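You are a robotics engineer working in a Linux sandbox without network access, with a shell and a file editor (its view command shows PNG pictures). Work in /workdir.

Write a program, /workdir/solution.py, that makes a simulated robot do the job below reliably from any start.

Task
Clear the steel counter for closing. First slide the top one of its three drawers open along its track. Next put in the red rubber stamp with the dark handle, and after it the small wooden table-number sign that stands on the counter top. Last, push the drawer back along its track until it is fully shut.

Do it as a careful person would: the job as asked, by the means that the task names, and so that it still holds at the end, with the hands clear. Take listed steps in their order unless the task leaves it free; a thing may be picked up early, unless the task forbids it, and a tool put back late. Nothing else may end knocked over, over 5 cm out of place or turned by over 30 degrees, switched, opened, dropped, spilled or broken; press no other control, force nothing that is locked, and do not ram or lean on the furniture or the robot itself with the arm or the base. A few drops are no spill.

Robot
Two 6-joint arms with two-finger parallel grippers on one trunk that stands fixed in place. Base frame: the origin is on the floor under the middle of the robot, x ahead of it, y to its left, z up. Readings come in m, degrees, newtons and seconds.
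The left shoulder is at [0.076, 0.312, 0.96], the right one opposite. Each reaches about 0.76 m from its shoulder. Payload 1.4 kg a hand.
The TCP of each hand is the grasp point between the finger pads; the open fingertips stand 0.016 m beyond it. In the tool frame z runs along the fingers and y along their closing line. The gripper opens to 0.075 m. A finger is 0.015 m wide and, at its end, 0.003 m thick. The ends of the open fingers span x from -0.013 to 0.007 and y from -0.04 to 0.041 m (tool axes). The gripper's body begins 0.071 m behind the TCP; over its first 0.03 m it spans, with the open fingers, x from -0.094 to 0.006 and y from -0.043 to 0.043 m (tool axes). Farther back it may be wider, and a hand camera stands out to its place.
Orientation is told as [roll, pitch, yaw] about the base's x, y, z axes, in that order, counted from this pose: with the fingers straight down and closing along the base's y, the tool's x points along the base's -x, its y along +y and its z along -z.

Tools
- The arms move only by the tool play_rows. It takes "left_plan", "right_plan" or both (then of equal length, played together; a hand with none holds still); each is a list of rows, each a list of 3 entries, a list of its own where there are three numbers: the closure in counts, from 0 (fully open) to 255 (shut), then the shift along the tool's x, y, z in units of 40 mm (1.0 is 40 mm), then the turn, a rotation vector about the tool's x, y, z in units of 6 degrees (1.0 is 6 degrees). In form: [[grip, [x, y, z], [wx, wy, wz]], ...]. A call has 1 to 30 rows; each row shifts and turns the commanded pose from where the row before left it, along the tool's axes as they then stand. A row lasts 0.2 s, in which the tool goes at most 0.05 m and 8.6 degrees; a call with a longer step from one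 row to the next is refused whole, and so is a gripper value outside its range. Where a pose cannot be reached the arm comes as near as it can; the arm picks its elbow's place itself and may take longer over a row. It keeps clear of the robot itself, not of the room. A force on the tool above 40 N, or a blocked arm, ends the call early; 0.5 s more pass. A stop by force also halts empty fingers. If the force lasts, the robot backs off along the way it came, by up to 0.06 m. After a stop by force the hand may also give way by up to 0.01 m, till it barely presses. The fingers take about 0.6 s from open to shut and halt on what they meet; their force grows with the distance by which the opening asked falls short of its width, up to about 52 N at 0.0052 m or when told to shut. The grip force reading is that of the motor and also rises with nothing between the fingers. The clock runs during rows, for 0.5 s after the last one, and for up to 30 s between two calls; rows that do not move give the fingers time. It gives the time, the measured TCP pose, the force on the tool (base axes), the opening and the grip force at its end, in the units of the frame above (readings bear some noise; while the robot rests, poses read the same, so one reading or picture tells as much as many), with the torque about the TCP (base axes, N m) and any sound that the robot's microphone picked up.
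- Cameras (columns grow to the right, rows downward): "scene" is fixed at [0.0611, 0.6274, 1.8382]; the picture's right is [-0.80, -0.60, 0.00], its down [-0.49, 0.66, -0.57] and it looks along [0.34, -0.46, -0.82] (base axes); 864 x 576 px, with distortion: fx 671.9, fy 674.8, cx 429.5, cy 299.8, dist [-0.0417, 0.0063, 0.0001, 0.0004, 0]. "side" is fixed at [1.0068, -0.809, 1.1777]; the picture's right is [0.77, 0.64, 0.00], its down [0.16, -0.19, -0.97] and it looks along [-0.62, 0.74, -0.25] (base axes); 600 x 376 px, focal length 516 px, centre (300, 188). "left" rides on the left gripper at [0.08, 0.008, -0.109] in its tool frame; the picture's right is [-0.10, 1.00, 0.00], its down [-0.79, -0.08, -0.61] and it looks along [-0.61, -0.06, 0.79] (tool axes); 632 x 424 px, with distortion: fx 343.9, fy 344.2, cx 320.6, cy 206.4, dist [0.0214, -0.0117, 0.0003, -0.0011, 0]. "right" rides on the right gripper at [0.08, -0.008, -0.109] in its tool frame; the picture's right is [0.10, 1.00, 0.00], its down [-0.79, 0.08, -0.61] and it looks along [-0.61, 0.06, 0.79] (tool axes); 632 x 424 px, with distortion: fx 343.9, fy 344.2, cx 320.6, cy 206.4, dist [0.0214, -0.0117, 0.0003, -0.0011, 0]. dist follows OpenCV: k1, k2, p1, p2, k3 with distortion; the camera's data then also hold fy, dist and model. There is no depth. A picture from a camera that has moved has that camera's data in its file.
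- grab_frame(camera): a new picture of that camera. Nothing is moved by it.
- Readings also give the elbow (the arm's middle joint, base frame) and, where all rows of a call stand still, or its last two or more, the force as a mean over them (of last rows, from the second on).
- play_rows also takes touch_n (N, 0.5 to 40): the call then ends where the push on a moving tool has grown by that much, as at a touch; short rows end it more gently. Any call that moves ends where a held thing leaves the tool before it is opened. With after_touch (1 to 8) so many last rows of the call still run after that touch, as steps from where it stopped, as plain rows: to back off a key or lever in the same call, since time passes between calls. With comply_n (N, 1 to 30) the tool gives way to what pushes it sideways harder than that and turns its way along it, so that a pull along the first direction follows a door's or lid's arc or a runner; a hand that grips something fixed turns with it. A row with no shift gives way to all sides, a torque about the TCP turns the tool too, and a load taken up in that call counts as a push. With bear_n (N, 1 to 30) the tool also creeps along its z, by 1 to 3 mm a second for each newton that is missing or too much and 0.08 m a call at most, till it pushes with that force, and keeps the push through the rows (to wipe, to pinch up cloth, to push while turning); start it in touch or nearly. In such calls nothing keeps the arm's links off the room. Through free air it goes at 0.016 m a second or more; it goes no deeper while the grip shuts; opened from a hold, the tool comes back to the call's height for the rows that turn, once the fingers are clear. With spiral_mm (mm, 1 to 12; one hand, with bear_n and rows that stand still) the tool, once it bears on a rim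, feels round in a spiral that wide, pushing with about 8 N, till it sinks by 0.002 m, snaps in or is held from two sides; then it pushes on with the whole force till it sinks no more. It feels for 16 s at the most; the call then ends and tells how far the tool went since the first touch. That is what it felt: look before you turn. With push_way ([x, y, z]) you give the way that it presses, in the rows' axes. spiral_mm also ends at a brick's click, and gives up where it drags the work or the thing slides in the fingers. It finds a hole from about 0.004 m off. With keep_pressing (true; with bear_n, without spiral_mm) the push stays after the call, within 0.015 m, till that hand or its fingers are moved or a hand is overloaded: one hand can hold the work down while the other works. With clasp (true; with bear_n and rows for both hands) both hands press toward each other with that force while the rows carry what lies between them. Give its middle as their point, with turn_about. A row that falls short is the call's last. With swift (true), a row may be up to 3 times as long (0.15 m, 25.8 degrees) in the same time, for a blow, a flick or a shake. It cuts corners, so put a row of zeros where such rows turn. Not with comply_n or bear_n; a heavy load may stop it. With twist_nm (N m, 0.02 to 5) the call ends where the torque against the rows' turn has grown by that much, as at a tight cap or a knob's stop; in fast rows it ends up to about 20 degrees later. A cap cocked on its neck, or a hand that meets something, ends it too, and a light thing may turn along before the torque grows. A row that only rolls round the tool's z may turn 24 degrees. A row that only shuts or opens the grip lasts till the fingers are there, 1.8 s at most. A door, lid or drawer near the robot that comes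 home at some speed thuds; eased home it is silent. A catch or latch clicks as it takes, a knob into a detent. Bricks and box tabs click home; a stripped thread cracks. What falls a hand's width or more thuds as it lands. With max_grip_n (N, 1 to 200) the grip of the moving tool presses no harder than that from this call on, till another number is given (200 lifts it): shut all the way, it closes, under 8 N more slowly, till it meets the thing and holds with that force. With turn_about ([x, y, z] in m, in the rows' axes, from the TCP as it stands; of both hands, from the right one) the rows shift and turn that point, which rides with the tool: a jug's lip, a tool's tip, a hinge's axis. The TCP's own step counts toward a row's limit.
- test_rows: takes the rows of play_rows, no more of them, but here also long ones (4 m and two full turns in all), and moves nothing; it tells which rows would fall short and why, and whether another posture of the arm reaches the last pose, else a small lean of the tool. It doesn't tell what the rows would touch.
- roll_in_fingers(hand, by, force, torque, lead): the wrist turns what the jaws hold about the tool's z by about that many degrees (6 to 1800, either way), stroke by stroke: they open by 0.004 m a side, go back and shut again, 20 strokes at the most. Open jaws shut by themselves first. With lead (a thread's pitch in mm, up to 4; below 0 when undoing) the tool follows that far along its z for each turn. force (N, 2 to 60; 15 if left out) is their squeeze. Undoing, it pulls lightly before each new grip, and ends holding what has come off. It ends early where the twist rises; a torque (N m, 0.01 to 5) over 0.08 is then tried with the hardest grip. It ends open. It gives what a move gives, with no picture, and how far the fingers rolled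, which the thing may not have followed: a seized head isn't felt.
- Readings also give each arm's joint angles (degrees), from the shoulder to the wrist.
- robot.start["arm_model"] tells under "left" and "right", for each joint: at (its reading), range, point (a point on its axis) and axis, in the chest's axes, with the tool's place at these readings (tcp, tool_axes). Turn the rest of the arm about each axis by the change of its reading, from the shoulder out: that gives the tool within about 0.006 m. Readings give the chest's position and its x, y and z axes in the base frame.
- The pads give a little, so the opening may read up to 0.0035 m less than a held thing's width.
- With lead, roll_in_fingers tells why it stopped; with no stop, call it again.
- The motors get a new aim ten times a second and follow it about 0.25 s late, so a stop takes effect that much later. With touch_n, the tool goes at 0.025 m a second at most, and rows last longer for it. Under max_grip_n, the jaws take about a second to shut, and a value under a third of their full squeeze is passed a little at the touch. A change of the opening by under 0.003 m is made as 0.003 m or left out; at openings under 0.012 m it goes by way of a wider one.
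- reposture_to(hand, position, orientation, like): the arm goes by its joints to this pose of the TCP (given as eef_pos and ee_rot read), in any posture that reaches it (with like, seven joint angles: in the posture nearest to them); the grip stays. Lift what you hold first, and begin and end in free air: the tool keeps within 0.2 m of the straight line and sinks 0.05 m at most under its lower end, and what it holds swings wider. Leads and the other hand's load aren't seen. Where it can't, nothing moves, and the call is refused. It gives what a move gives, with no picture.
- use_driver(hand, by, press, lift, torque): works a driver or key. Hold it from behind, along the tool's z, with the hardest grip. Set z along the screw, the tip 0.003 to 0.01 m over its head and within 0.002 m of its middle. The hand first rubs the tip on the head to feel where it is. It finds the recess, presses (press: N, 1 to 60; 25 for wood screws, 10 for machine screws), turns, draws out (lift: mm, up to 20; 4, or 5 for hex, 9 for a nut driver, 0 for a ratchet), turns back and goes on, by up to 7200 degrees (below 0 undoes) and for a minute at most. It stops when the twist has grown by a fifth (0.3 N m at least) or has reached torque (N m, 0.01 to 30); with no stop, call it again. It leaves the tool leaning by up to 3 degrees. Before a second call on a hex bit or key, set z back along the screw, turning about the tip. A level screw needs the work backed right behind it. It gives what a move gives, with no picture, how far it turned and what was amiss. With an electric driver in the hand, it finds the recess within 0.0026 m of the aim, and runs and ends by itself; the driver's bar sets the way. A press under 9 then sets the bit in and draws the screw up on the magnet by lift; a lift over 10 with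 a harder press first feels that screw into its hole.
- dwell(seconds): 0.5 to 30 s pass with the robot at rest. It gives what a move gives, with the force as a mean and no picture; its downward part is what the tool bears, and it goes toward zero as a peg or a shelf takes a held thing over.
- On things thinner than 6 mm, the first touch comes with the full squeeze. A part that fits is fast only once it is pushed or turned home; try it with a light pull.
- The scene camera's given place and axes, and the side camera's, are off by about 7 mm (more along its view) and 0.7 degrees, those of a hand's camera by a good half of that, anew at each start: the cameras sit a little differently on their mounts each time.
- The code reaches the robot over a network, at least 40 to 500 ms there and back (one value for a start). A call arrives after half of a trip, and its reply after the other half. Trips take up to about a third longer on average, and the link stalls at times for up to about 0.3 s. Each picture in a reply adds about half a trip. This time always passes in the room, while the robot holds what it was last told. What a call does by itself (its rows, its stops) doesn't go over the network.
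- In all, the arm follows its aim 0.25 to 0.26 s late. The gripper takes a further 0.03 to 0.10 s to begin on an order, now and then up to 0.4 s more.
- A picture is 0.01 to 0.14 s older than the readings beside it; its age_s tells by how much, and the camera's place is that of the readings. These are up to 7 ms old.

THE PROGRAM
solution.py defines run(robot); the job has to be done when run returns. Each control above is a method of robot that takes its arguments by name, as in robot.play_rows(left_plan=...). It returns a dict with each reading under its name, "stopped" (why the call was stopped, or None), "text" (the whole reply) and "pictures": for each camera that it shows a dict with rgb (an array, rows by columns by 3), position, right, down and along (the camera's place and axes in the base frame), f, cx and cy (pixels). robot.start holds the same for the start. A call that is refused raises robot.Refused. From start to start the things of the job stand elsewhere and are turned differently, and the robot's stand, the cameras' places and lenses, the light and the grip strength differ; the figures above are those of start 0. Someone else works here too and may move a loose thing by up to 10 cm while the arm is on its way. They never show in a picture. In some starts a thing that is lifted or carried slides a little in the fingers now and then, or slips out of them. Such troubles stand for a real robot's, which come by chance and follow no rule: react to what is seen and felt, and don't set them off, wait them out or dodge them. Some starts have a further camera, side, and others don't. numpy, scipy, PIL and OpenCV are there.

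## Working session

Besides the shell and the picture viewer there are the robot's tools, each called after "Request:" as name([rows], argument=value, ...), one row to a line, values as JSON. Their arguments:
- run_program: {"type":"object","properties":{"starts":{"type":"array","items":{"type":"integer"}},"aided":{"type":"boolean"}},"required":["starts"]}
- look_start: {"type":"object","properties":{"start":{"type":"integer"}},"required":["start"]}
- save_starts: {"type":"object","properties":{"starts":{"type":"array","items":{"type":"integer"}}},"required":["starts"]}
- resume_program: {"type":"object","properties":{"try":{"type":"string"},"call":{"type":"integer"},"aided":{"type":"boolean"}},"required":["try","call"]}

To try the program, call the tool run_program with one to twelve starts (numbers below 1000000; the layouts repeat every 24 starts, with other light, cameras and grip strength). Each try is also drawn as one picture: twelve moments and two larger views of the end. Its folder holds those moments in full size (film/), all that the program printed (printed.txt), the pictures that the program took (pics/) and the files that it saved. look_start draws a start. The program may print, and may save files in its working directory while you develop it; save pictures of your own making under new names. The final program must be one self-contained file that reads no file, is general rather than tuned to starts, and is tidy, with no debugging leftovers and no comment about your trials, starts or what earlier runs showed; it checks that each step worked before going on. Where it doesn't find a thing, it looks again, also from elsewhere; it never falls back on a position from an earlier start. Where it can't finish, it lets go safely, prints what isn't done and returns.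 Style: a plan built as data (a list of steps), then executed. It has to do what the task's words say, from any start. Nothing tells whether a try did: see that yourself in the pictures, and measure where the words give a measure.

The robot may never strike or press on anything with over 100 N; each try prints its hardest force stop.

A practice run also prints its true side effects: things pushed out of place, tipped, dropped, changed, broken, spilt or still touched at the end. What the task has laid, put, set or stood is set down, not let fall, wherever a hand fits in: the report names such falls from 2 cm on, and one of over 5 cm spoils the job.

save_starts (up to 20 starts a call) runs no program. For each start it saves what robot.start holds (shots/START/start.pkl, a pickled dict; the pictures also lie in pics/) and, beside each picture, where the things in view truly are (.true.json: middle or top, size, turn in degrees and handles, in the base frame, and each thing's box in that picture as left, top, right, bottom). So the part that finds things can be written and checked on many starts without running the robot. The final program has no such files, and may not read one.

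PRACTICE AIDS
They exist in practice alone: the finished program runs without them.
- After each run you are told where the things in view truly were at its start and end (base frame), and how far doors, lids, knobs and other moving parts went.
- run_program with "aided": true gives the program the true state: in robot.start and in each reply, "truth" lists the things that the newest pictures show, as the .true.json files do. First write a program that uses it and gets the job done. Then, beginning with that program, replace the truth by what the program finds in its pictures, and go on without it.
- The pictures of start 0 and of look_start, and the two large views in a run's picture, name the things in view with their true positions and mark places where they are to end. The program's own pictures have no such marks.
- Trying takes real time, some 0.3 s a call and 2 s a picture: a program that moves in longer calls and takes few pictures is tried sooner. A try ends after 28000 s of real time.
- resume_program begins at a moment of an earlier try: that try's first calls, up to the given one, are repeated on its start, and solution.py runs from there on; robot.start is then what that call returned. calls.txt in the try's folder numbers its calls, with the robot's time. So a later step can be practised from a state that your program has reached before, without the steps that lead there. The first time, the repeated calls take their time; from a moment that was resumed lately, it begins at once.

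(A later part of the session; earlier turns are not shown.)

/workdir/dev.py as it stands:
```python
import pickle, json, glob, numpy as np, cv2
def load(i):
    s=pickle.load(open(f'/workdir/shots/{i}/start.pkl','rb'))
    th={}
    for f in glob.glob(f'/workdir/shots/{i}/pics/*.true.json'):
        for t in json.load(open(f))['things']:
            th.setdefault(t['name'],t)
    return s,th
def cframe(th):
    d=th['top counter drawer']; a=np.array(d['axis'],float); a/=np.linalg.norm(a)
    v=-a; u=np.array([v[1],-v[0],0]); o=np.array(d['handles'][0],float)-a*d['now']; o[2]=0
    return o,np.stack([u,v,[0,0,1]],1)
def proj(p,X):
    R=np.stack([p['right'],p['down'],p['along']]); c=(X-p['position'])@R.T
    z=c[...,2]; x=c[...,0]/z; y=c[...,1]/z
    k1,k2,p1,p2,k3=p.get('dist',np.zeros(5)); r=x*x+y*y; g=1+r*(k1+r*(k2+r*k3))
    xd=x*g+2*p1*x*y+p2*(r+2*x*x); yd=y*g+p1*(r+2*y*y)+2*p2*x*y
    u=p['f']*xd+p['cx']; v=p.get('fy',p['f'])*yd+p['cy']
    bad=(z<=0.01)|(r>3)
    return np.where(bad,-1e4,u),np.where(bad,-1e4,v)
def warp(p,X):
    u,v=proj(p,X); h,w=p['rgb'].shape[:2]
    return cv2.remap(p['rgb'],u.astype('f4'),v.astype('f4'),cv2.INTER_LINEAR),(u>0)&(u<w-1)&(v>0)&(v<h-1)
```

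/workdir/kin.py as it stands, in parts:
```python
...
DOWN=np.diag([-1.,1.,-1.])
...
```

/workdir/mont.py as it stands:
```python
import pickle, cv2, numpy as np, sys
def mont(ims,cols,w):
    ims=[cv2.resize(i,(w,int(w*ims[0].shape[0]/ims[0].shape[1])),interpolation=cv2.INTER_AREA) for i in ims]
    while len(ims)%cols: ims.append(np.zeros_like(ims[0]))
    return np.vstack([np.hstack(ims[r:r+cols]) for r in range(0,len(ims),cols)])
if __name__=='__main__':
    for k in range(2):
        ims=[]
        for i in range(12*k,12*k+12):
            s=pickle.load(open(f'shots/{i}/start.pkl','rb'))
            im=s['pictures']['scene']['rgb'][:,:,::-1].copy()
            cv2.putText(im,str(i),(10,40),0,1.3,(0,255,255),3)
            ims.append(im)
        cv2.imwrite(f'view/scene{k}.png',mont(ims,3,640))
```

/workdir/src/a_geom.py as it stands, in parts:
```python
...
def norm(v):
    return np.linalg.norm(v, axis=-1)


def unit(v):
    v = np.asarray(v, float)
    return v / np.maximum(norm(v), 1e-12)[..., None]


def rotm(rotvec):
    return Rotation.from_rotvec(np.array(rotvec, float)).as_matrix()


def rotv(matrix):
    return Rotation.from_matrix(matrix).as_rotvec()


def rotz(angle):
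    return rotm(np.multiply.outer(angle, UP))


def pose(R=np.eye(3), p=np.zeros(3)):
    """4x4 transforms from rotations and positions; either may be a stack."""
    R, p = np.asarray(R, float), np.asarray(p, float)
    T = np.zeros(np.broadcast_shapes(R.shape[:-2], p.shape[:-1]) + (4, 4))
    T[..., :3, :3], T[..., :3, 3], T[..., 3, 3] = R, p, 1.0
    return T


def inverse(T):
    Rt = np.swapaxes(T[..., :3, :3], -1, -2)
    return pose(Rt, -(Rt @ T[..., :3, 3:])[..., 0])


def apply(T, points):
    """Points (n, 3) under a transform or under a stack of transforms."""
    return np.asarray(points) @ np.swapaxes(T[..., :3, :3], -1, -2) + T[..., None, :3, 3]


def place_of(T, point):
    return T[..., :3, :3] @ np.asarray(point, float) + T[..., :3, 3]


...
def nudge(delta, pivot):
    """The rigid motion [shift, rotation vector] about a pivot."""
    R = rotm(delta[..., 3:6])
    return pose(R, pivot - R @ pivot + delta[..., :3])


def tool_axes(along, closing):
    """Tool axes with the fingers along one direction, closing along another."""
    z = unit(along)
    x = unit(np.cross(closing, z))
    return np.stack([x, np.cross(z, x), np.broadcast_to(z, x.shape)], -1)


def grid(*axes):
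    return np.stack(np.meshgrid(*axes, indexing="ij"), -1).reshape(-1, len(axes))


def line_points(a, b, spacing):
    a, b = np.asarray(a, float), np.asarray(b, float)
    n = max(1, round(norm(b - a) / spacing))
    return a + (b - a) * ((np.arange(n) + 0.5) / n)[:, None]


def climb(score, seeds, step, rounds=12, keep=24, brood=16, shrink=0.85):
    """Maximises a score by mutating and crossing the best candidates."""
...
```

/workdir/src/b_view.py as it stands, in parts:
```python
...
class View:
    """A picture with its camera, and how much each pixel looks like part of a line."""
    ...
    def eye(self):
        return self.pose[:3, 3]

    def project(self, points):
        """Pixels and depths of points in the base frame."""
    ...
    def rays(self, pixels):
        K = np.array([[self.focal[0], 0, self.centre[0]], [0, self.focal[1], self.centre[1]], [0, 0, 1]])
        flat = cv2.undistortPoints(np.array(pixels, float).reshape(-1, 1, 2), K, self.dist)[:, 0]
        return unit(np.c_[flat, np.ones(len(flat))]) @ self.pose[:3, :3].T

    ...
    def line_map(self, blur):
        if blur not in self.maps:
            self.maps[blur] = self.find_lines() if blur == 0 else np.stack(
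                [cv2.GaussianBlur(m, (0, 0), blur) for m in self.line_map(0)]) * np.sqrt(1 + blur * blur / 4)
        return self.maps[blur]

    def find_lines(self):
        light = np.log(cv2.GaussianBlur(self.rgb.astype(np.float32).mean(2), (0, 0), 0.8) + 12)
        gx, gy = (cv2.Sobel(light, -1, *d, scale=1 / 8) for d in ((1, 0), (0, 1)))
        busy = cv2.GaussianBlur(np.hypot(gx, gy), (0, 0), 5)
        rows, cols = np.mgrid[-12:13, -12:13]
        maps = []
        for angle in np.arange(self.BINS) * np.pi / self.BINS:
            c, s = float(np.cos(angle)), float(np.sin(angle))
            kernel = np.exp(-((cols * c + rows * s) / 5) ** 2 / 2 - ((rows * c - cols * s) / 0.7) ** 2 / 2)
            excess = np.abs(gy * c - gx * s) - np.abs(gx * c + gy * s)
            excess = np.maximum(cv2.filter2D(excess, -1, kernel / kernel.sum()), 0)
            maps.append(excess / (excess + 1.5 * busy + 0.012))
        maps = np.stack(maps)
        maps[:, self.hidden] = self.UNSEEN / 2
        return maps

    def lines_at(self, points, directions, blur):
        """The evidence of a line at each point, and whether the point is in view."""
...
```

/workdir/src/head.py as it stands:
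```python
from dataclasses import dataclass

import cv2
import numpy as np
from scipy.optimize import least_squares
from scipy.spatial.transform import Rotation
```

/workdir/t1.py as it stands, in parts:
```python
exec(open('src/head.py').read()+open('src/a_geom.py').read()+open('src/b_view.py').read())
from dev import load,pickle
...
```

View /workdir/view/a.png

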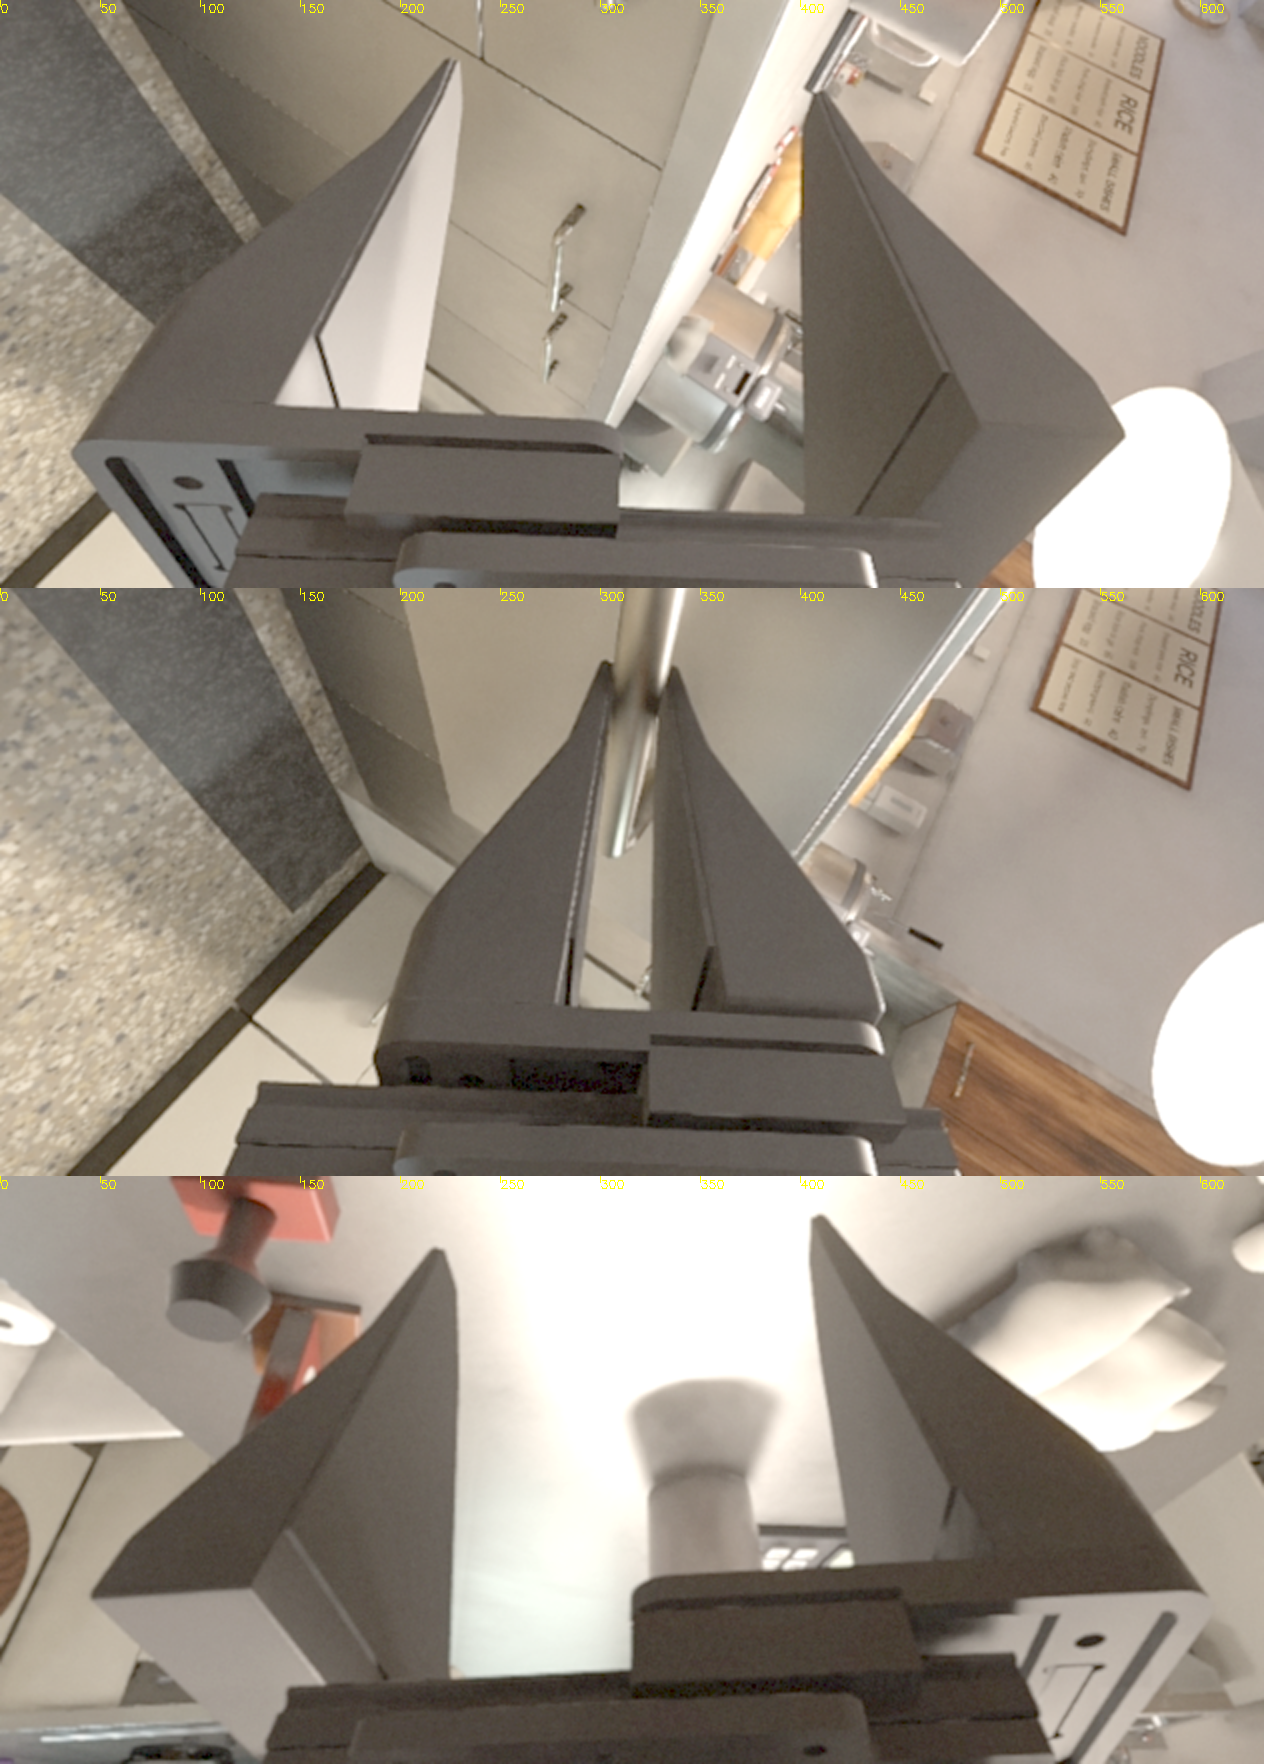

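```bash
cd /workdir; python3 - <<'E'
import re
s=open('src/b_view.py').read()
s=s.replace("""            maps.append(excess / (excess + 1.5 * busy + 0.012))
""","""            strength = excess / (excess + 1.5 * busy + 0.012)
            maps.append(np.maximum(strength - 0.7 * cv2.blur(strength, (25, 25)), 0))
""")
open('src/b_view.py','w').write(s)
E
cat > lib.py <<'E'
import glob as _g
for _f in ['/workdir/src/head.py']+sorted(_g.glob('/workdir/src/?_*.py')): exec(compile(open(_f).read(),_f,'exec'))
from dev import load,pickle,cframe
from mont import mont
import time,sys
np.set_printoptions(precision=4,suppress=True,linewidth=200)
E
cat > f1.py <<'E'
from lib import *
def tool(s,h): return pose(Rotation.from_euler('xyz',s[h+'_ee_rot'],degrees=True).as_matrix()@DOWN,s[h+'_eef_pos'])
L=pickle.load(open('runs/003_start1/log.pkl','rb'))
for k,pts in ((7,[(226,160),(192.5,200),(72.5,297.5),(36.5,356.5),(159,297.5),(409,176.5),(445,219),(545,318.5),(562,347.5),(473.5,316.5)]),(27,[(303,166.5),(283.5,207),(212.5,291),(187.5,366),(337,169.5),(356,211),(432.5,312),(443,339.5)])):
    v=View(L[k][2]['pictures']['right']); s=[o for n,a,o in L[:k] if 'time' in o][-1]; v.pose=inverse(tool(s,'right'))@v.pose; print(v.pose)
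    r=v.rays(pts); print(v.eye+r*((0.006-v.eye[0])/r[:,0])[:,None])
    if k==7:
        r=v.rays([(231,180),(208.5,335),(401.5,205),(402.5,385)]); print(v.eye+r*((np.array([-1,-1,1,1])*.0375-v.eye[1])/r[:,1])[:,None])
E
python3 f1.py
```

```text
[[ 0.1017 -0.7859 -0.61    0.0797]
 [ 0.9948  0.08    0.0629 -0.0072]
 [-0.0006 -0.6132  0.7899 -0.1098]
 [ 0.      0.      0.      1.    ]]
[[ 0.006  -0.0375  0.0107]
 [ 0.006  -0.0428 -0.0167]
 [ 0.006  -0.059  -0.0577]
 [ 0.006  -0.0581 -0.0723]
 [ 0.006  -0.0395 -0.0563]
 [ 0.006   0.0374  0.0104]
 [ 0.006   0.0449 -0.0161]
 [ 0.006   0.0606 -0.0553]
 [ 0.006   0.0605 -0.0635]
 [ 0.006   0.0407 -0.0562]]
[[-0.0075 -0.0375  0.0166]
 [-0.0445 -0.0375 -0.0353]
 [-0.0079  0.0375  0.009 ]
 [-0.0502  0.0375 -0.0479]]
[[ 0.0986 -0.7862 -0.6101  0.0797]
 [ 0.9951  0.0781  0.0602 -0.0079]
 [ 0.0003 -0.613   0.7901 -0.1103]
 [ 0.      0.      0.      1.    ]]
[[ 0.006  -0.0076  0.0105]
 [ 0.006  -0.0132 -0.017 ]
 [ 0.006  -0.0282 -0.0538]
 [ 0.006  -0.0286 -0.0733]
 [ 0.006   0.0064  0.0104]
 [ 0.006   0.0121 -0.0161]
 [ 0.006   0.0289 -0.0561]
 [ 0.006   0.0294 -0.0639]]
```

```bash
cd /workdir; cat > f2.py <<'E'
from lib import *
def tool(s,h): return pose(Rotation.from_euler('xyz',s[h+'_ee_rot'],degrees=True).as_matrix()@DOWN,s[h+'_eef_pos'])
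V=[]
for i in range(32):
    s,_=load(i)
    for h in('left','right'):
        v=View(s['pictures'][h]); v.pose=inverse(tool(s,h))@v.pose
        if h=='left' and i==0: print(v.pose)
        v.maps={b:v.line_map(b).astype('f2') for b in (1,3)}; v.hand=h; V.append(v)
P=np.array([.039,.012,.044,-.016,.060,-.056,-.0075,.012,-.046,-.04,.0385,-.056,-.0645,.039])
def model(P,h):
    m=-1 if h=='left' else 1
    segs=[]
    for sg in(-1,1):
        a=(.006,sg*P[0],P[1]);b=(.006,sg*P[2],P[3]);c=(.006,sg*P[4],P[5])
        segs+=[(a,b),(b,c),((P[6],sg*.0375,P[7]),(P[8],sg*.0375,P[9])),((.006,sg*.0372,.005),(.006,sg*P[10],-.05))]
    segs+=[((.006,-m*.03,P[12]),(.006,-m*.005,P[12]))]
    pts=np.vstack([np.array(a)+np.outer((np.arange(12)+.5)/12,np.subtract(b,a)) for a,b in segs]); d=np.repeat([unit(np.subtract(b,a)) for a,b in segs],12,0)
    return pts,d
sig=np.r_[[.003]*3,[.005]*3]
def sc(v,pts,d,D,b):
    T=nudge(D,v.eye); return v.lines_at(apply(T,pts),d@np.swapaxes(T[:,:3,:3],1,2),b)[0].mean(1)-0.002*((D/sig)**2).sum(1)
for it in range(3):
    Ds=[];S=[]
    for v in V:
        pts,d=model(P,v.hand)
        D,_=climb(lambda D:sc(v,pts,d,D,3),RNG.normal(size=(1500,6))*sig,sig*.5,8)
        D,s=climb(lambda D:sc(v,pts,d,D,1),D,sig*.2,12); Ds.append(D[0]); S.append(s[0])
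    Ds=np.array(Ds); print('mean',Ds.mean(0),Ds[::2].mean(0),Ds[1::2].mean(0),'sd',Ds.std(0),'score',np.percentile(S,[0,10,50,100]))
    def tot(P): return sum(sc(v,*model(P,v.hand),D[None],1)[0] for v,D in zip(V,Ds))
    for st in(.001,.0004):
        for k in (0,2,3,4,6,8,10,12):
            c=[P+np.eye(len(P))[k]*st*j for j in(-2,-1,0,1,2)]; P=c[np.argmax([tot(x) for x in c])]
    print(P)
print((Ds[:,:3]*1000).round(1)[:16].T)
ims=[]
for k in list(np.argsort(S)[:3])+[0,1,2]:
    v=V[k]; im=(255*(v.rgb/255.)**.5).astype('u1')[:,:,::-1].copy()
    for p in v.project(apply(nudge(Ds[k],v.eye),model(P,v.hand)[0]))[0]: cv2.circle(im,tuple(np.rint(p).astype(int).tolist()),1,(0,255,0),-1)
    ims.append(im[120:])
cv2.imwrite('view/a.png',mont(ims,3,632))
E
time python3 f2.py
```

```text
[[-0.0985 -0.7868 -0.6093  0.0805]
 [ 0.9951 -0.0776 -0.0606  0.0084]
 [ 0.0004 -0.6123  0.7907 -0.1093]
 [ 0.      0.      0.      1.    ]]
mean [ 0.0037 -0.0002 -0.0008  0.0001 -0.0035 -0.0001] [ 0.0044 -0.0002 -0.0003 -0.0007 -0.003   0.    ] [ 0.003  -0.0001 -0.0013  0.001  -0.004  -0.0002] sd [0.0031 0.0024 0.0037 0.0025 0.0022 0.002 ] score [0.1675 0.2411 0.3174 0.4084]
[ 0.0386  0.012   0.044  -0.0164  0.0606 -0.056  -0.0103  0.012  -0.0476 -0.04    0.0389 -0.056  -0.0645  0.039 ]
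mean [ 0.0036 -0.0002 -0.0012  0.0006 -0.0015  0.0001] [ 0.0044 -0.0002 -0.0009  0.0004 -0.0014 -0.    ] [ 0.0028 -0.0002 -0.0015  0.0007 -0.0016  0.0002] sd [0.0032 0.0025 0.004  0.0024 0.0018 0.0017] score [0.1891 0.2637 0.3467 0.4395]
[ 0.0386  0.012   0.044  -0.0164  0.0606 -0.056  -0.0113  0.012  -0.0472 -0.04    0.0389 -0.056  -0.0645  0.039 ]
mean [ 0.0036 -0.0001 -0.0012  0.0007 -0.0013  0.0002] [ 0.0044 -0.0002 -0.001   0.0007 -0.0015 -0.0002] [ 0.0028 -0.0001 -0.0015  0.0007 -0.0011  0.0006] sd [0.0032 0.0025 0.0039 0.0023 0.002  0.0019] score [0.19   0.2644 0.3491 0.4401]
[ 0.0386  0.012   0.044  -0.0164  0.0606 -0.056  -0.0113  0.012  -0.0472 -0.04    0.0389 -0.056  -0.0645  0.039 ]
[[ 5.   1.5  7.2  0.4  4.9  2.7  3.1  0.2  3.3  7.9  1.4  0.5 -0.7 -1.   8.3 -0.4]
 [ 0.6  0.2 -2.9 -1.7  1.8 -2.6 -0.7  1.9  3.8  3.1 -2.5 -3.9 -1.3 -4.6  3.5 -3.4]
 [-1.2 -3.7 -1.8 -1.4 -0.4 -5.5 -0.6  2.2 -1.  -2.9  1.9  4.9 -1.7 -0.1 -5.4  8.1]]
real	0m42.909s
user	0m40.874s
sys	0m1.930s
```

```bash
cd /workdir; cat > src/c_arm.py <<'E'
# ---------------------------------------------------------------- arm kinematics and paths

FULL_OPENING = 0.075
MARGIN = np.radians(4)  # the least room that a planned pose leaves to a joint's end


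def box(low, high, frame=np.eye(4)):
    """An obstacle: the way into its own frame, and its half sizes."""
    low, high = np.array(low, float), np.array(high, float)
    return inverse(frame @ pose(p=(low + high) / 2)), (high - low) / 2


def box_distance(points, obstacle):
    into, half = obstacle
    out = np.abs(apply(into, points)) - half
    return norm(np.maximum(out, 0)) + np.minimum(out.max(-1), 0)


def beads(a, b, radius, count):
    return np.c_[np.linspace(a, b, count), np.full(count, radius)]


PLATE = box([-0.09, -0.45, 0.79], [0.165, 0.45, 0.85])
TRUNK = [PLATE, box([-0.09, -0.09, 0], [0.09, 0.09, 0.8]), box([-0.09, -0.04, 0.8], [0.0, 0.04, 1.8])]
UPPER_ARM = np.vstack([beads([0, 0, 0.03], [0, 0, 0.21], 0.042, 5), [[0, 0, 0.264, 0.055]]])
FOREARM = np.vstack([beads([0, 0, 0.06], [0.2, 0, 0.06], 0.036, 6), [[0.245, 0, 0.06, 0.042]]])
WRIST = np.array([[0.04, 0, 0.04, 0.03], [0.074, 0, 0.05, 0.036]])
PALM = np.vstack([
    beads([-0.044, 0, -0.17], [-0.044, 0, -0.115], 0.032, 3),
    np.c_[grid([-0.078, -0.044, -0.01], [-0.03, 0, 0.03], [-0.083]), np.full(9, 0.02)],
    beads([0.0, 0, -0.14], [0.06, 0, -0.128], 0.012, 4), [[0.088, 0, -0.12, 0.024]]])
FINGER = np.array([  # y counts from the pad
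    [0.002, 0.001, 0.012, 0.005], [-0.007, 0.001, 0.012, 0.005], [0.001, 0.002, 0.0, 0.006],
    [-0.011, 0.002, 0.0, 0.006], [0.0, 0.004, -0.015, 0.007], [-0.02, 0.004, -0.015, 0.007],
    [-0.002, 0.007, -0.033, 0.01], [-0.03, 0.007, -0.033, 0.01], [-0.004, 0.011, -0.058, 0.014],
    [-0.03, 0.011, -0.058, 0.014], [-0.055, 0.011, -0.058, 0.014], [-0.08, 0.011, -0.066, 0.014]])


def hand_spheres(opening):
    finger = FINGER + [0, opening / 2, 0, 0]
    return np.vstack([PALM, finger, finger * [1, -1, 1, 1]])


class Kinematics:
    """Closed-form kinematics of one arm: a yaw, three pitches, a side swing and a roll."""

    AHEAD = np.array([[0.0, 0, 1], [0, 1, 0], [-1, 0, 0]])

    def __init__(self, model, chest):
        joints = [0, 1, 3, 4, 5, 6]
        point, axis = np.array(model["point"])[joints], np.array(model["axis"])[joints]
        centre = point[4] + axis[4] * ((point[5] - point[4]) @ axis[4])
        self.base = np.r_[point[0, :2], point[1, 2]] + chest
        self.offset = norm((point[1] - point[0])[:2])
        self.upper, self.fore = norm(point[2] - point[1]), norm(point[3] - point[2])
        self.wrist = norm(centre - point[3])
        self.grasp = np.array(model["tool_axes"]) @ (model["tcp"] - centre)
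        turn = np.arccos(unit(point[2] - point[1]) @ unit(point[3] - point[2]))
        self.square = turn - np.radians(model["at"][3] - 90)  # the elbow's turn where it reads 90
        self.limits = np.radians(np.array(model["range"])[joints] - [[0], [0], [90], [0], [90], [0]])
        self.limits[0] = np.radians([-140, 140])
        self.limits[2, 0] = np.radians(12) - self.square  # clear of the stretched elbow

    def links(self, q):
        """Frames of the upper arm, forearm, wrist and tool."""
        def turn(k, axis):
            return rotm(np.multiply.outer(q[..., k], np.eye(3)[axis]))
        upper = pose(turn(0, 2), self.base) @ pose(turn(1, 1), [self.offset, 0, 0])
        fore = upper @ pose(turn(2, 1), [0, 0, self.upper])
        wrist = fore @ pose(turn(3, 1), self.fore * np.array([np.sin(self.square), 0, np.cos(self.square)]))
        tool = wrist @ pose(turn(4, 2) @ turn(5, 0) @ self.AHEAD, [self.wrist, 0, 0]) @ pose(p=self.grasp)
        return upper, fore, wrist, tool

    def solve(self, T):
        w = place_of(T, -self.grasp) - self.base
        yaw = np.arctan2(w[..., 1], w[..., 0])
        M = rotz(-yaw) @ T[..., :3, :3] @ self.AHEAD.T
        pitch = np.arctan2(-M[..., 2, 0], M[..., 0, 0])
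        out = norm(w[..., :2]) - self.offset - self.wrist * np.cos(pitch)
        rise = w[..., 2] + self.wrist * np.sin(pitch)
        a, b, c = self.upper, self.fore, np.hypot(out, rise)
        shoulder = np.arctan2(out, rise) - np.arccos(np.clip((a * a + c * c - b * b) / (2 * a * c), -1, 1))
        elbow = np.arccos(np.clip((c * c - a * a - b * b) / (2 * a * b), -1, 1)) - self.square
        return np.stack([yaw, shoulder, elbow, pitch - shoulder - elbow,
                         np.arcsin(np.clip(M[..., 1, 0], -1, 1)), np.arctan2(-M[..., 1, 2], M[..., 1, 1])], -1)

    def room(self, q):
        """The least angle that is left to a joint's end."""
        return np.minimum(q - self.limits[:, 0], self.limits[:, 1] - q).min(-1)

    def spheres(self, q, in_hand):
        parts = [UPPER_ARM, FOREARM, WRIST, in_hand]
        centres = np.concatenate([apply(T, s[:, :3]) for T, s in zip(self.links(q), parts)], -2)
        return centres, np.concatenate([s[:, 3] for s in parts])

    def clearance(self, q, in_hand, obstacles):
        """The least distance of the arm from obstacles, the trunk and its own foot."""
        centres, radii = self.spheres(q, in_hand)
        gaps = [(box_distance(centres, o) - radii).min(-1) for o in obstacles + TRUNK]
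        outer = len(UPPER_ARM) + len(FOREARM)
        for k in range(4):
            apart = norm(centres[..., outer:, :] - centres[..., k:k + 1, :])
            gaps.append((apart - radii[outer:]).min(-1) - radii[k])
        gaps.append((norm(centres[..., outer:, :] - self.base + 0.06 * UP) - radii[outer:]).min(-1) - 0.06)
        return np.min(gaps, 0)

    def route(self, start, goal, in_hand, obstacles):
        """Tool poses along a free way between two postures, or None."""
        ends = np.array([start, goal])
        end_gaps = self.clearance(ends, in_hand, obstacles)

        def leg(a, b):
            return np.linspace(a, b, 2 + int(np.abs(b - a).max() / 0.035))

        def is_free(q, wanted):
            from_ends = np.abs(q[:, None] - ends).max(-1)
            needed = np.minimum(wanted, (end_gaps - 0.003 + 0.06 * from_ends).min(-1))
            return self.clearance(q, in_hand, obstacles) >= needed

        for wanted, spread in ((0.035, 0.25), (0.025, 0.45), (0.012, 0.7)):
            nodes = start + RNG.choice([0, 0.3, 0.7, 1], (240, 1)) * (goal - start)
            nodes = nodes + RNG.normal(size=nodes.shape) * RNG.random((240, 1)) * spread * [1, 1, 1, 1.5, 1, 1]
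            nodes = np.clip(nodes, self.limits[:, 0] + MARGIN, self.limits[:, 1] - MARGIN)
            nodes = np.vstack([ends, nodes[is_free(nodes, wanted)]])
            cost = norm((nodes[:, None] - nodes) * [1, 1, 1, 0.6, 0.5, 0.3]) + 0.05
            passed = set()
            for _ in range(300):
                total, after = dijkstra(cost, indices=1, return_predecessors=True)
                if np.isinf(total[0]):
                    break
                chain = [0]
                while chain[-1] != 1:
                    chain.append(after[chain[-1]])
                for a, b in zip(chain, chain[1:]):
                    if (a, b) not in passed and not is_free(leg(nodes[a], nodes[b]), wanted).all():
                        cost[a, b] = cost[b, a] = np.inf
                        break
                    passed.add((a, b))
                else:
                    return self.links(np.vstack([leg(nodes[a], nodes[b]) for a, b in zip(chain, chain[1:])]))[3]
        return None


def between(A, B, shares):
    """Poses on the straight way from A to B."""
    shares = np.asarray(shares, float)[:, None]
    R = A[:3, :3] @ rotm(shares * rotv(A[:3, :3].T @ B[:3, :3]))
    return pose(R, A[:3, 3] + shares * (B[:3, 3] - A[:3, 3]))


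def paced(poses, step):
    """One pose a row along a chain of poses, starting and ending gently."""
    poses = np.array(poses)
    moves = inverse(poses[:-1]) @ poses[1:]
    rows = np.maximum(norm(moves[:, :3, 3]) / step, norm(rotv(moves[:, :3, :3])) / min(0.12, 5 * step))
    marks = np.r_[0, np.cumsum(rows + 1e-6)]
    count = int(marks[-1] + 2.2)
    speeds = np.minimum(1, 0.4 * np.minimum(np.arange(1, count + 1), np.arange(count, 0, -1)))
    at = np.interp(np.cumsum(speeds) / speeds.sum() * marks[-1], marks, np.arange(len(poses)))
    index = np.minimum(at.astype(int), len(poses) - 2)
    return np.array([between(poses[k], poses[k + 1], [s - k])[0] for k, s in zip(index, at)])
E
sed -i 's/^from scipy.spatial.transform/from scipy.sparse.csgraph import dijkstra\nfrom scipy.spatial.transform/' src/head.py
cat > t2.py <<'E'
from lib import *
def tool(s,h): return pose(Rotation.from_euler('xyz',s[h+'_ee_rot'],degrees=True).as_matrix()@DOWN,s[h+'_eef_pos'])
L=pickle.load(open('runs/003_start1/log.pkl','rb')); s=L[0][2]
K={h:Kinematics(s['arm_model'][h],s['chest position']) for h in('left','right')}
print({k:v for k,v in vars(K['left']).items() if k!='limits'},K['right'].grasp)
for k in (0,10,24,40):
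    o=L[k][2]
    for h in K:
        q=K[h].solve(tool(o,h)); print(h,np.degrees(q).round(1),o[h+'_joint angles'],np.abs(K[h].links(q)[3]-tool(o,h)).max())
ims=[]
for o,p in ((load(14)[0],None),(load(0)[0],None),(L[24][2],L[26][2]['pictures']['side']),(load(11)[0],None)):
    v=View(p or o['pictures']['side']); im=cv2.resize((255*(v.rgb/255.)**.6).astype('u1')[:,:,::-1],None,fx=2,fy=2)
    for h in K:
        c,r=K[h].spheres(K[h].solve(tool(o,h)),hand_spheres(o[h+'_opening'])); px,d=v.project(c)
        for a,b,e in zip(px,d,r): cv2.circle(im,tuple(np.rint(a*2).astype(int).tolist()),int(2*e*v.focal[0]/b),(0,255,0),1)
    ims.append(im[:560,:900])
cv2.imwrite('view/a.png',mont(ims,2,900))
E
python3 t2.py
```

```text
{'base': array([0.06  , 0.3   , 0.9601]), 'offset': np.float64(0.020041955992367636), 'upper': np.float64(0.26397520716915823), 'fore': np.float64(0.25222436440597884), 'wrist': np.float64(0.07404668838087639), 'grasp': array([0.0439, 0.    , 0.1663]), 'square': np.float64(1.3305167168177088)} [0.0439 0.     0.1663]
left [36.2  1.3  0.8 87.6  0.3 35.9] [-36.2, 1.4, 0.0, 90.8, 87.6, 90.3, -35.9] 2.220446049250313e-16
right [ 0.3 26.8  3.4 59.9 -0.3 -0.3] [0.3, 26.8, 0.0, 93.3, 59.9, 90.3, -0.3] 2.739440076691968e-16
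left [36.2  1.3  0.8 87.6  0.3 35.9] [-36.2, 1.4, 0.0, 90.8, 87.6, 90.3, -35.9] 2.220446049250313e-16
right [22.6 57.3 -9.4 -7.3 39.9 51. ] [22.6, 57.3, 0.0, 80.7, -7.4, 50.1, 51.1] 4.440892098500626e-16
left [36.2  1.3  0.8 87.6  0.3 35.9] [-36.2, 1.4, 0.0, 90.8, 87.6, 90.3, -35.9] 2.220446049250313e-16
right [ -4.1  58.6 -10.4  16.   55.6  21.2] [-4.1, 58.7, 0.0, 79.5, 16.1, 34.3, 21.3] 3.3306690738754696e-16
left [-30.9  21.6   8.   47.3   0.5   8.1] [31.0, 21.6, 0.0, 97.9, 47.4, 90.5, -8.2] 2.220446049250313e-16
right [-11.   55.6 -10.7  30.7  58.4   7.4] [-11.0, 55.7, 0.0, 79.3, 30.7, 31.6, 7.4] 2.220446049250313e-16
```

View /workdir/view/a.png

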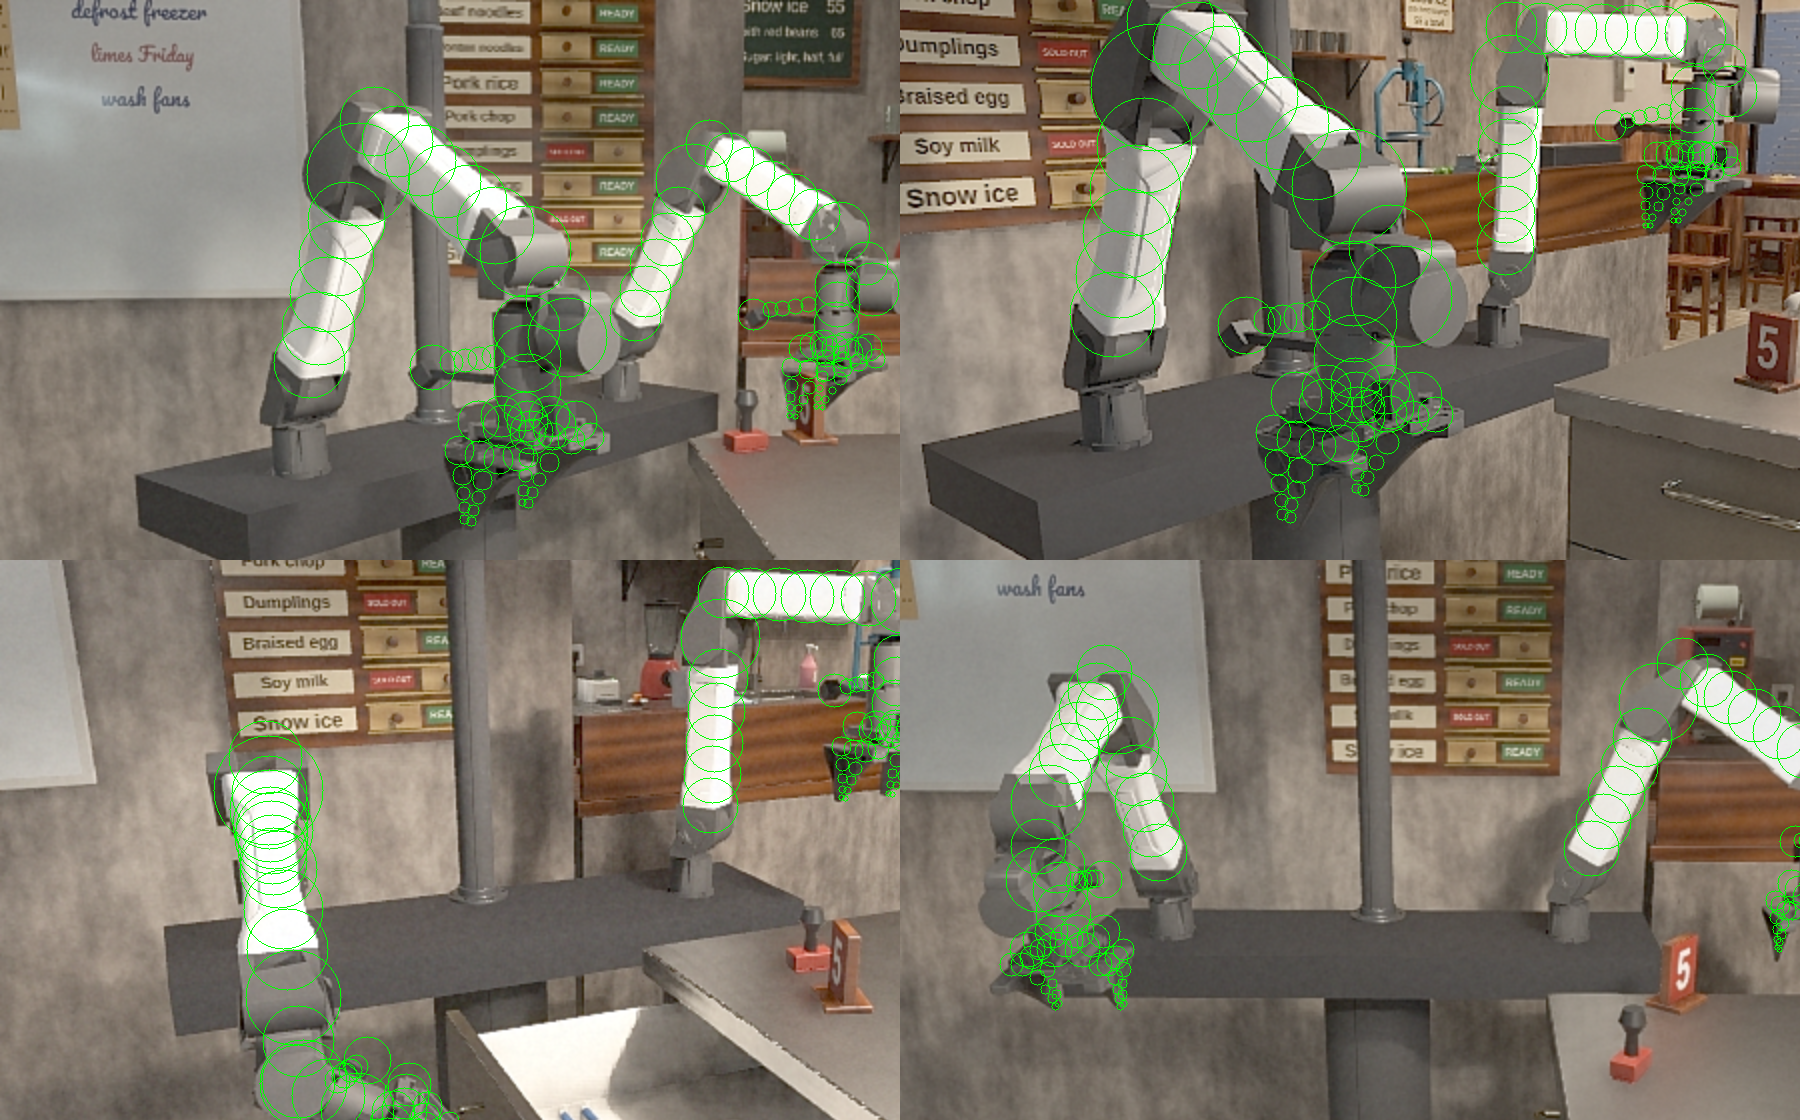

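```bash
cd /workdir; ls src
```

```text
a_geom.py
b_view.py
c_arm.py
head.py
```

```bash
cd /workdir; python3 - <<'E'
s=open('src/c_arm.py').read()
s=s.replace("WRIST = np.array([[0.04, 0, 0.04, 0.03], [0.074, 0, 0.05, 0.036]])","WRIST = np.array([[0.04, 0, 0.04, 0.03], [0.074, 0, 0.045, 0.036], [0.074, 0, 0.07, 0.036]])")
s=s.replace("""    [-0.03, 0.011, -0.058, 0.014], [-0.055, 0.011, -0.058, 0.014], [-0.08, 0.011, -0.066, 0.014]])""","""    [-0.03, 0.011, -0.058, 0.014], [-0.055, 0.011, -0.058, 0.014], [-0.085, 0.013, -0.066, 0.014]])""")
open('src/c_arm.py','w').write(s)
E
cat > src/d_counter.py <<'E'
# ---------------------------------------------------------------- the counter
# Its frame: on the floor under the middle of the shut top handle, with u along the front, to the
# right of one who faces it, and v into the counter. The drawer's frame slides out with the drawer.

TOP, UNDERSIDE = 0.88, 0.85
END, EDGE, FRONT, BACK, LENGTH = -0.235, 0.02, 0.037, 0.70, 1.6
HALF_FRONT, PANEL = 0.222, 0.018
BAR_Z, BAR_HALF, BAR_WIDTH = 0.795, 0.08, 0.011
FLOOR, RIM, HALF_INSIDE, TRAVEL = 0.713, 0.825, 0.19, 0.46


def drawer_frame(counter, slid):
    return counter @ pose(p=np.multiply.outer(slid, [0, -1, 0]))


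def counter_boxes(counter):
    return [box([END, EDGE, UNDERSIDE], [LENGTH, BACK, TOP], counter),
            box([-HALF_FRONT, FRONT, 0], [LENGTH, BACK, FLOOR - 0.02], counter),
            box([-HALF_FRONT, FRONT, 0], [-HALF_INSIDE, BACK, TOP], counter),
            box([HALF_INSIDE, FRONT, 0], [LENGTH, BACK, TOP], counter),
            box([-0.09, -0.006, 0.3], [0.09, FRONT, 0.642], counter),
            box([0.32, -0.006, 0.77], [LENGTH, FRONT, 0.81], counter)]


def drawer_boxes(drawer):
    return [box([-HALF_FRONT, FRONT, 0.688], [HALF_FRONT, FRONT + PANEL, 0.847], drawer),
            box([-HALF_INSIDE - 0.015, FRONT, 0.7], [-HALF_INSIDE, 0.62, RIM], drawer),
            box([HALF_INSIDE, FRONT, 0.7], [HALF_INSIDE + 0.015, 0.62, RIM], drawer),
            box([-HALF_INSIDE, FRONT, 0.69], [HALF_INSIDE, 0.62, FLOOR], drawer)]


def handle_box(drawer):
    return box([-0.088, -0.006, BAR_Z - 0.006], [0.088, FRONT, BAR_Z + 0.006], drawer)


def free_travel(counter, gap):
    """How far the drawer can come out and still keep a gap to the robot's trunk."""
    slid = np.arange(0, TRAVEL, 0.002)
    front = line_points([-HALF_FRONT, FRONT, 0.82], [HALF_FRONT, FRONT, 0.82], 0.03)
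    points = np.vstack([front, [[-HALF_FRONT, FRONT, 0.82], [HALF_FRONT, FRONT, 0.82], [0, 0, BAR_Z]]])
    near = box_distance(apply(drawer_frame(counter, slid), points), PLATE).min(-1) < gap
    return slid[np.argmax(near)] if near.any() else TRAVEL
E
cat > src/g_hand.py <<'E'
# ---------------------------------------------------------------- driving a hand

class Setback(Exception):
    """A step didn't work out."""


def tool_pose(reply, name):
    turn = Rotation.from_euler("xyz", reply[name + "_ee_rot"], degrees=True)
    return pose(turn.as_matrix() @ DOWN, reply[name + "_eef_pos"])


def counts(opening):
    return round(255 * (1 - opening / FULL_OPENING))


class Hand:
    """One arm: where it has been told to be, where it reads, and its moves."""

    def __init__(self, robot, name):
        self.robot, self.name = robot, name
        self.arm = Kinematics(robot.start["arm_model"][name], robot.start["chest position"])
        self.read(robot.start)
        self.aim = self.now
        self.grip = 0
        self.load = np.zeros((0, 4))  # spheres of what it holds, in the tool's frame

    def read(self, reply):
        self.now = tool_pose(reply, self.name)
        self.opening = reply[self.name + "_opening"]
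        self.force = np.array(reply[self.name + "_ft_force"])

    @property
    def posture(self):
        return self.arm.solve(self.now)

    def shape(self):
        return np.vstack([hand_spheres(self.opening), self.load])

    def boxes(self):
        centres, radii = self.arm.spheres(self.posture, PALM)
        return [box(c - r, c + r) for c, r in zip(centres[::2], radii[::2] + 0.01)]

    def play(self, poses, **options):
        """Plays one row for each pose; tells why it ended early, or None."""
        for first in range(0, len(poses), 30):
            chain = np.array([self.aim, *poses[first:first + 30]])
            rows = [[self.grip, (m[:3, 3] / 0.04).tolist(), (np.degrees(rotv(m[:3, :3])) / 6).tolist()]
                    for m in inverse(chain[:-1]) @ chain[1:]]
            reply = self.robot.play_rows(**{self.name + "_plan": rows}, **options)
            self.read(reply)
            self.aim = chain[-1]
            if reply["stopped"] or "out of reach" in reply["text"]:
                self.aim = self.now
                return reply["stopped"] or "out of reach"
        return None

    def set_grip(self, opening, **options):
        self.grip = counts(opening)
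        self.play([self.aim], **options)

    def line(self, goal, step=0.02, **options):
        """Goes straight to a pose, keeping the offset by which the soft arm trails its aim."""
        trail = self.aim[:3, 3] - self.now[:3, 3]
        aim = pose(self.aim[:3, :3] @ self.now[:3, :3].T @ goal[:3, :3], goal[:3, 3] + trail)
        return self.play(paced([self.aim, aim], step), **options)

    def miss(self, goal):
        return norm(goal[:3, 3] - self.now[:3, 3])

    def settle(self, goal, within=0.002):
        for _ in range(3):
            if self.miss(goal) < within:
                return
            self.line(goal, 0.01)

    def travel(self, goal, obstacles):
        """Goes to a pose through free air."""
        way = self.arm.route(self.posture, self.arm.solve(goal), self.shape(), obstacles)
        if way is None:
            raise Setback(f"the {self.name} arm finds no free way")
        why = self.play(paced([self.aim, *way[1:]], 0.03))
        if why:
            raise Setback(f"the {self.name} arm stopped on its way: {why}")
E
cat > src/h_plan.py <<'E'
# ---------------------------------------------------------------- choosing grips

BAR_OPENING = 0.042  # the jaws' opening on the way onto the handle
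BAR_DEPTH = 0.003  # how far the grasp point goes past the middle of the bar


def backed(T, distance):
    return T @ pose(p=[0, 0, -distance])


def weakest(*grades):
    """Joins grades (1 is ample, 0 is just possible) so that the worst one counts most."""
    grades = np.minimum(np.array(grades), 1.0)
    return grades.min(0) + 0.15 * grades.mean(0)


def bar_grips(x):
    """Tool poses in the drawer's frame from rows of [dip, slant, place on the bar, side]."""
    dip, slant, place, side = x.T
    along = np.stack([np.sin(slant) * np.cos(dip), np.cos(slant) * np.cos(dip), -np.sin(dip)], -1)
    closing = unit(np.cross(along, [1, 0, 0])) * np.where(side < 0, -1, 1)[:, None]
    at = np.stack([place, 0 * place, 0 * place + BAR_Z], -1)
    return pose(tool_axes(along, closing), at + BAR_DEPTH * along)


def plan_bar_grip(hand, counter, start, end, others):
    """The grade and the tool pose (drawer's frame) for sliding the drawer from start to end."""
    shape = hand_spheres(BAR_OPENING)
    shape = shape[shape[:, 2] < -0.02]
    stops = [(start, 0.07), (start, 0), ((start + end) / 2, 0), (end, 0), (end, 0.04)]

    def grade(x):
        grips = bar_grips(x)
        grades = [(0.062 - np.abs(x[:, 2])) / 0.035, (1.0 - np.abs(x[:, 1])) / 0.55, (1.25 - np.abs(x[:, 0])) / 0.6]
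        for slid, back in stops:
            drawer = drawer_frame(counter, slid)
            q = hand.arm.solve(drawer @ backed(grips, back))
            around = counter_boxes(counter) + drawer_boxes(drawer)[:1] + others
            grades += [(hand.arm.room(q) - MARGIN / 2) / 0.25, (hand.arm.clearance(q, shape, around) - 0.004) / 0.025]
        return weakest(*grades)

    seeds = RNG.uniform([-0.2, -0.9, -0.055, -1], [1.2, 0.9, 0.055, 1], (600, 4))
    best, grades = climb(grade, seeds, [0.15, 0.15, 0.01, 0], rounds=6, keep=12)
    return grades[0], bar_grips(best)[0], best[0]
E
cat >> lib.py <<'E'
class FakeRobot:
    def __init__(s,st): s.start=st
def true_counter(th):
    o,R=cframe(th); return pose(R,o)
E
cat > t3.py <<'E'
from lib import *
for i in (0,2,11,12,10,14,16):
    s,th=load(i); C=true_counter(th); H={h:Hand(FakeRobot(s),h) for h in('left','right')}
    ft=free_travel(C,0.012); print(i,'free',ft)
    for d in sorted({min(ft,x) for x in (.3,.35,.4)}):
        t=time.time(); g,T,x=plan_bar_grip(H['right'],C,0,d,[]); print('   ',round(d,3),round(g,2),np.degrees(x[:2]).round(),x[2:],round(time.time()-t,1))
E
python3 t3.py
```

```text
0 free 0.46
    0.3 1.15 [17. 24.] [ 0.0102 -0.5859] 0.3
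    0.35 1.15 [19. 17.] [-0.0074 -0.1911] 0.3
    0.4 1.15 [20. 23.] [ 0.0029 -0.4336] 0.3
2 free 0.46
    0.3 1.15 [12. 23.] [-0.0082 -0.7822] 0.3
    0.35 1.15 [18. 23.] [-0.017  -0.5084] 0.3
    0.4 1.15 [21. 20.] [-0.022  -0.3416] 0.3
11 free 0.46
    0.3 1.05 [ 5. 18.] [-0.0295  0.9176] 0.3
    0.35 0.82 [10. 36.] [-0.0381 -0.6812] 0.3
    0.4 0.9 [ 4. 21.] [-0.0247  0.4121] 0.3
12 free 0.46
    0.3 1.15 [13. 23.] [-0.0248 -0.332 ] 0.3
    0.35 1.15 [11. 24.] [-0.001 -0.284] 0.3
    0.4 1.15 [20. 24.] [ 0.0108 -0.4289] 0.3
10 free 0.3
    0.3 0.83 [ 29. -19.] [ 0.0373 -0.2026] 0.3
14 free 0.3
    0.3 0.83 [ 29. -19.] [ 0.0377 -0.0289] 0.3
16 free 0.2
    0.2 0.9 [ 27. -16.] [ 0.0353 -0.1873] 0.3
```

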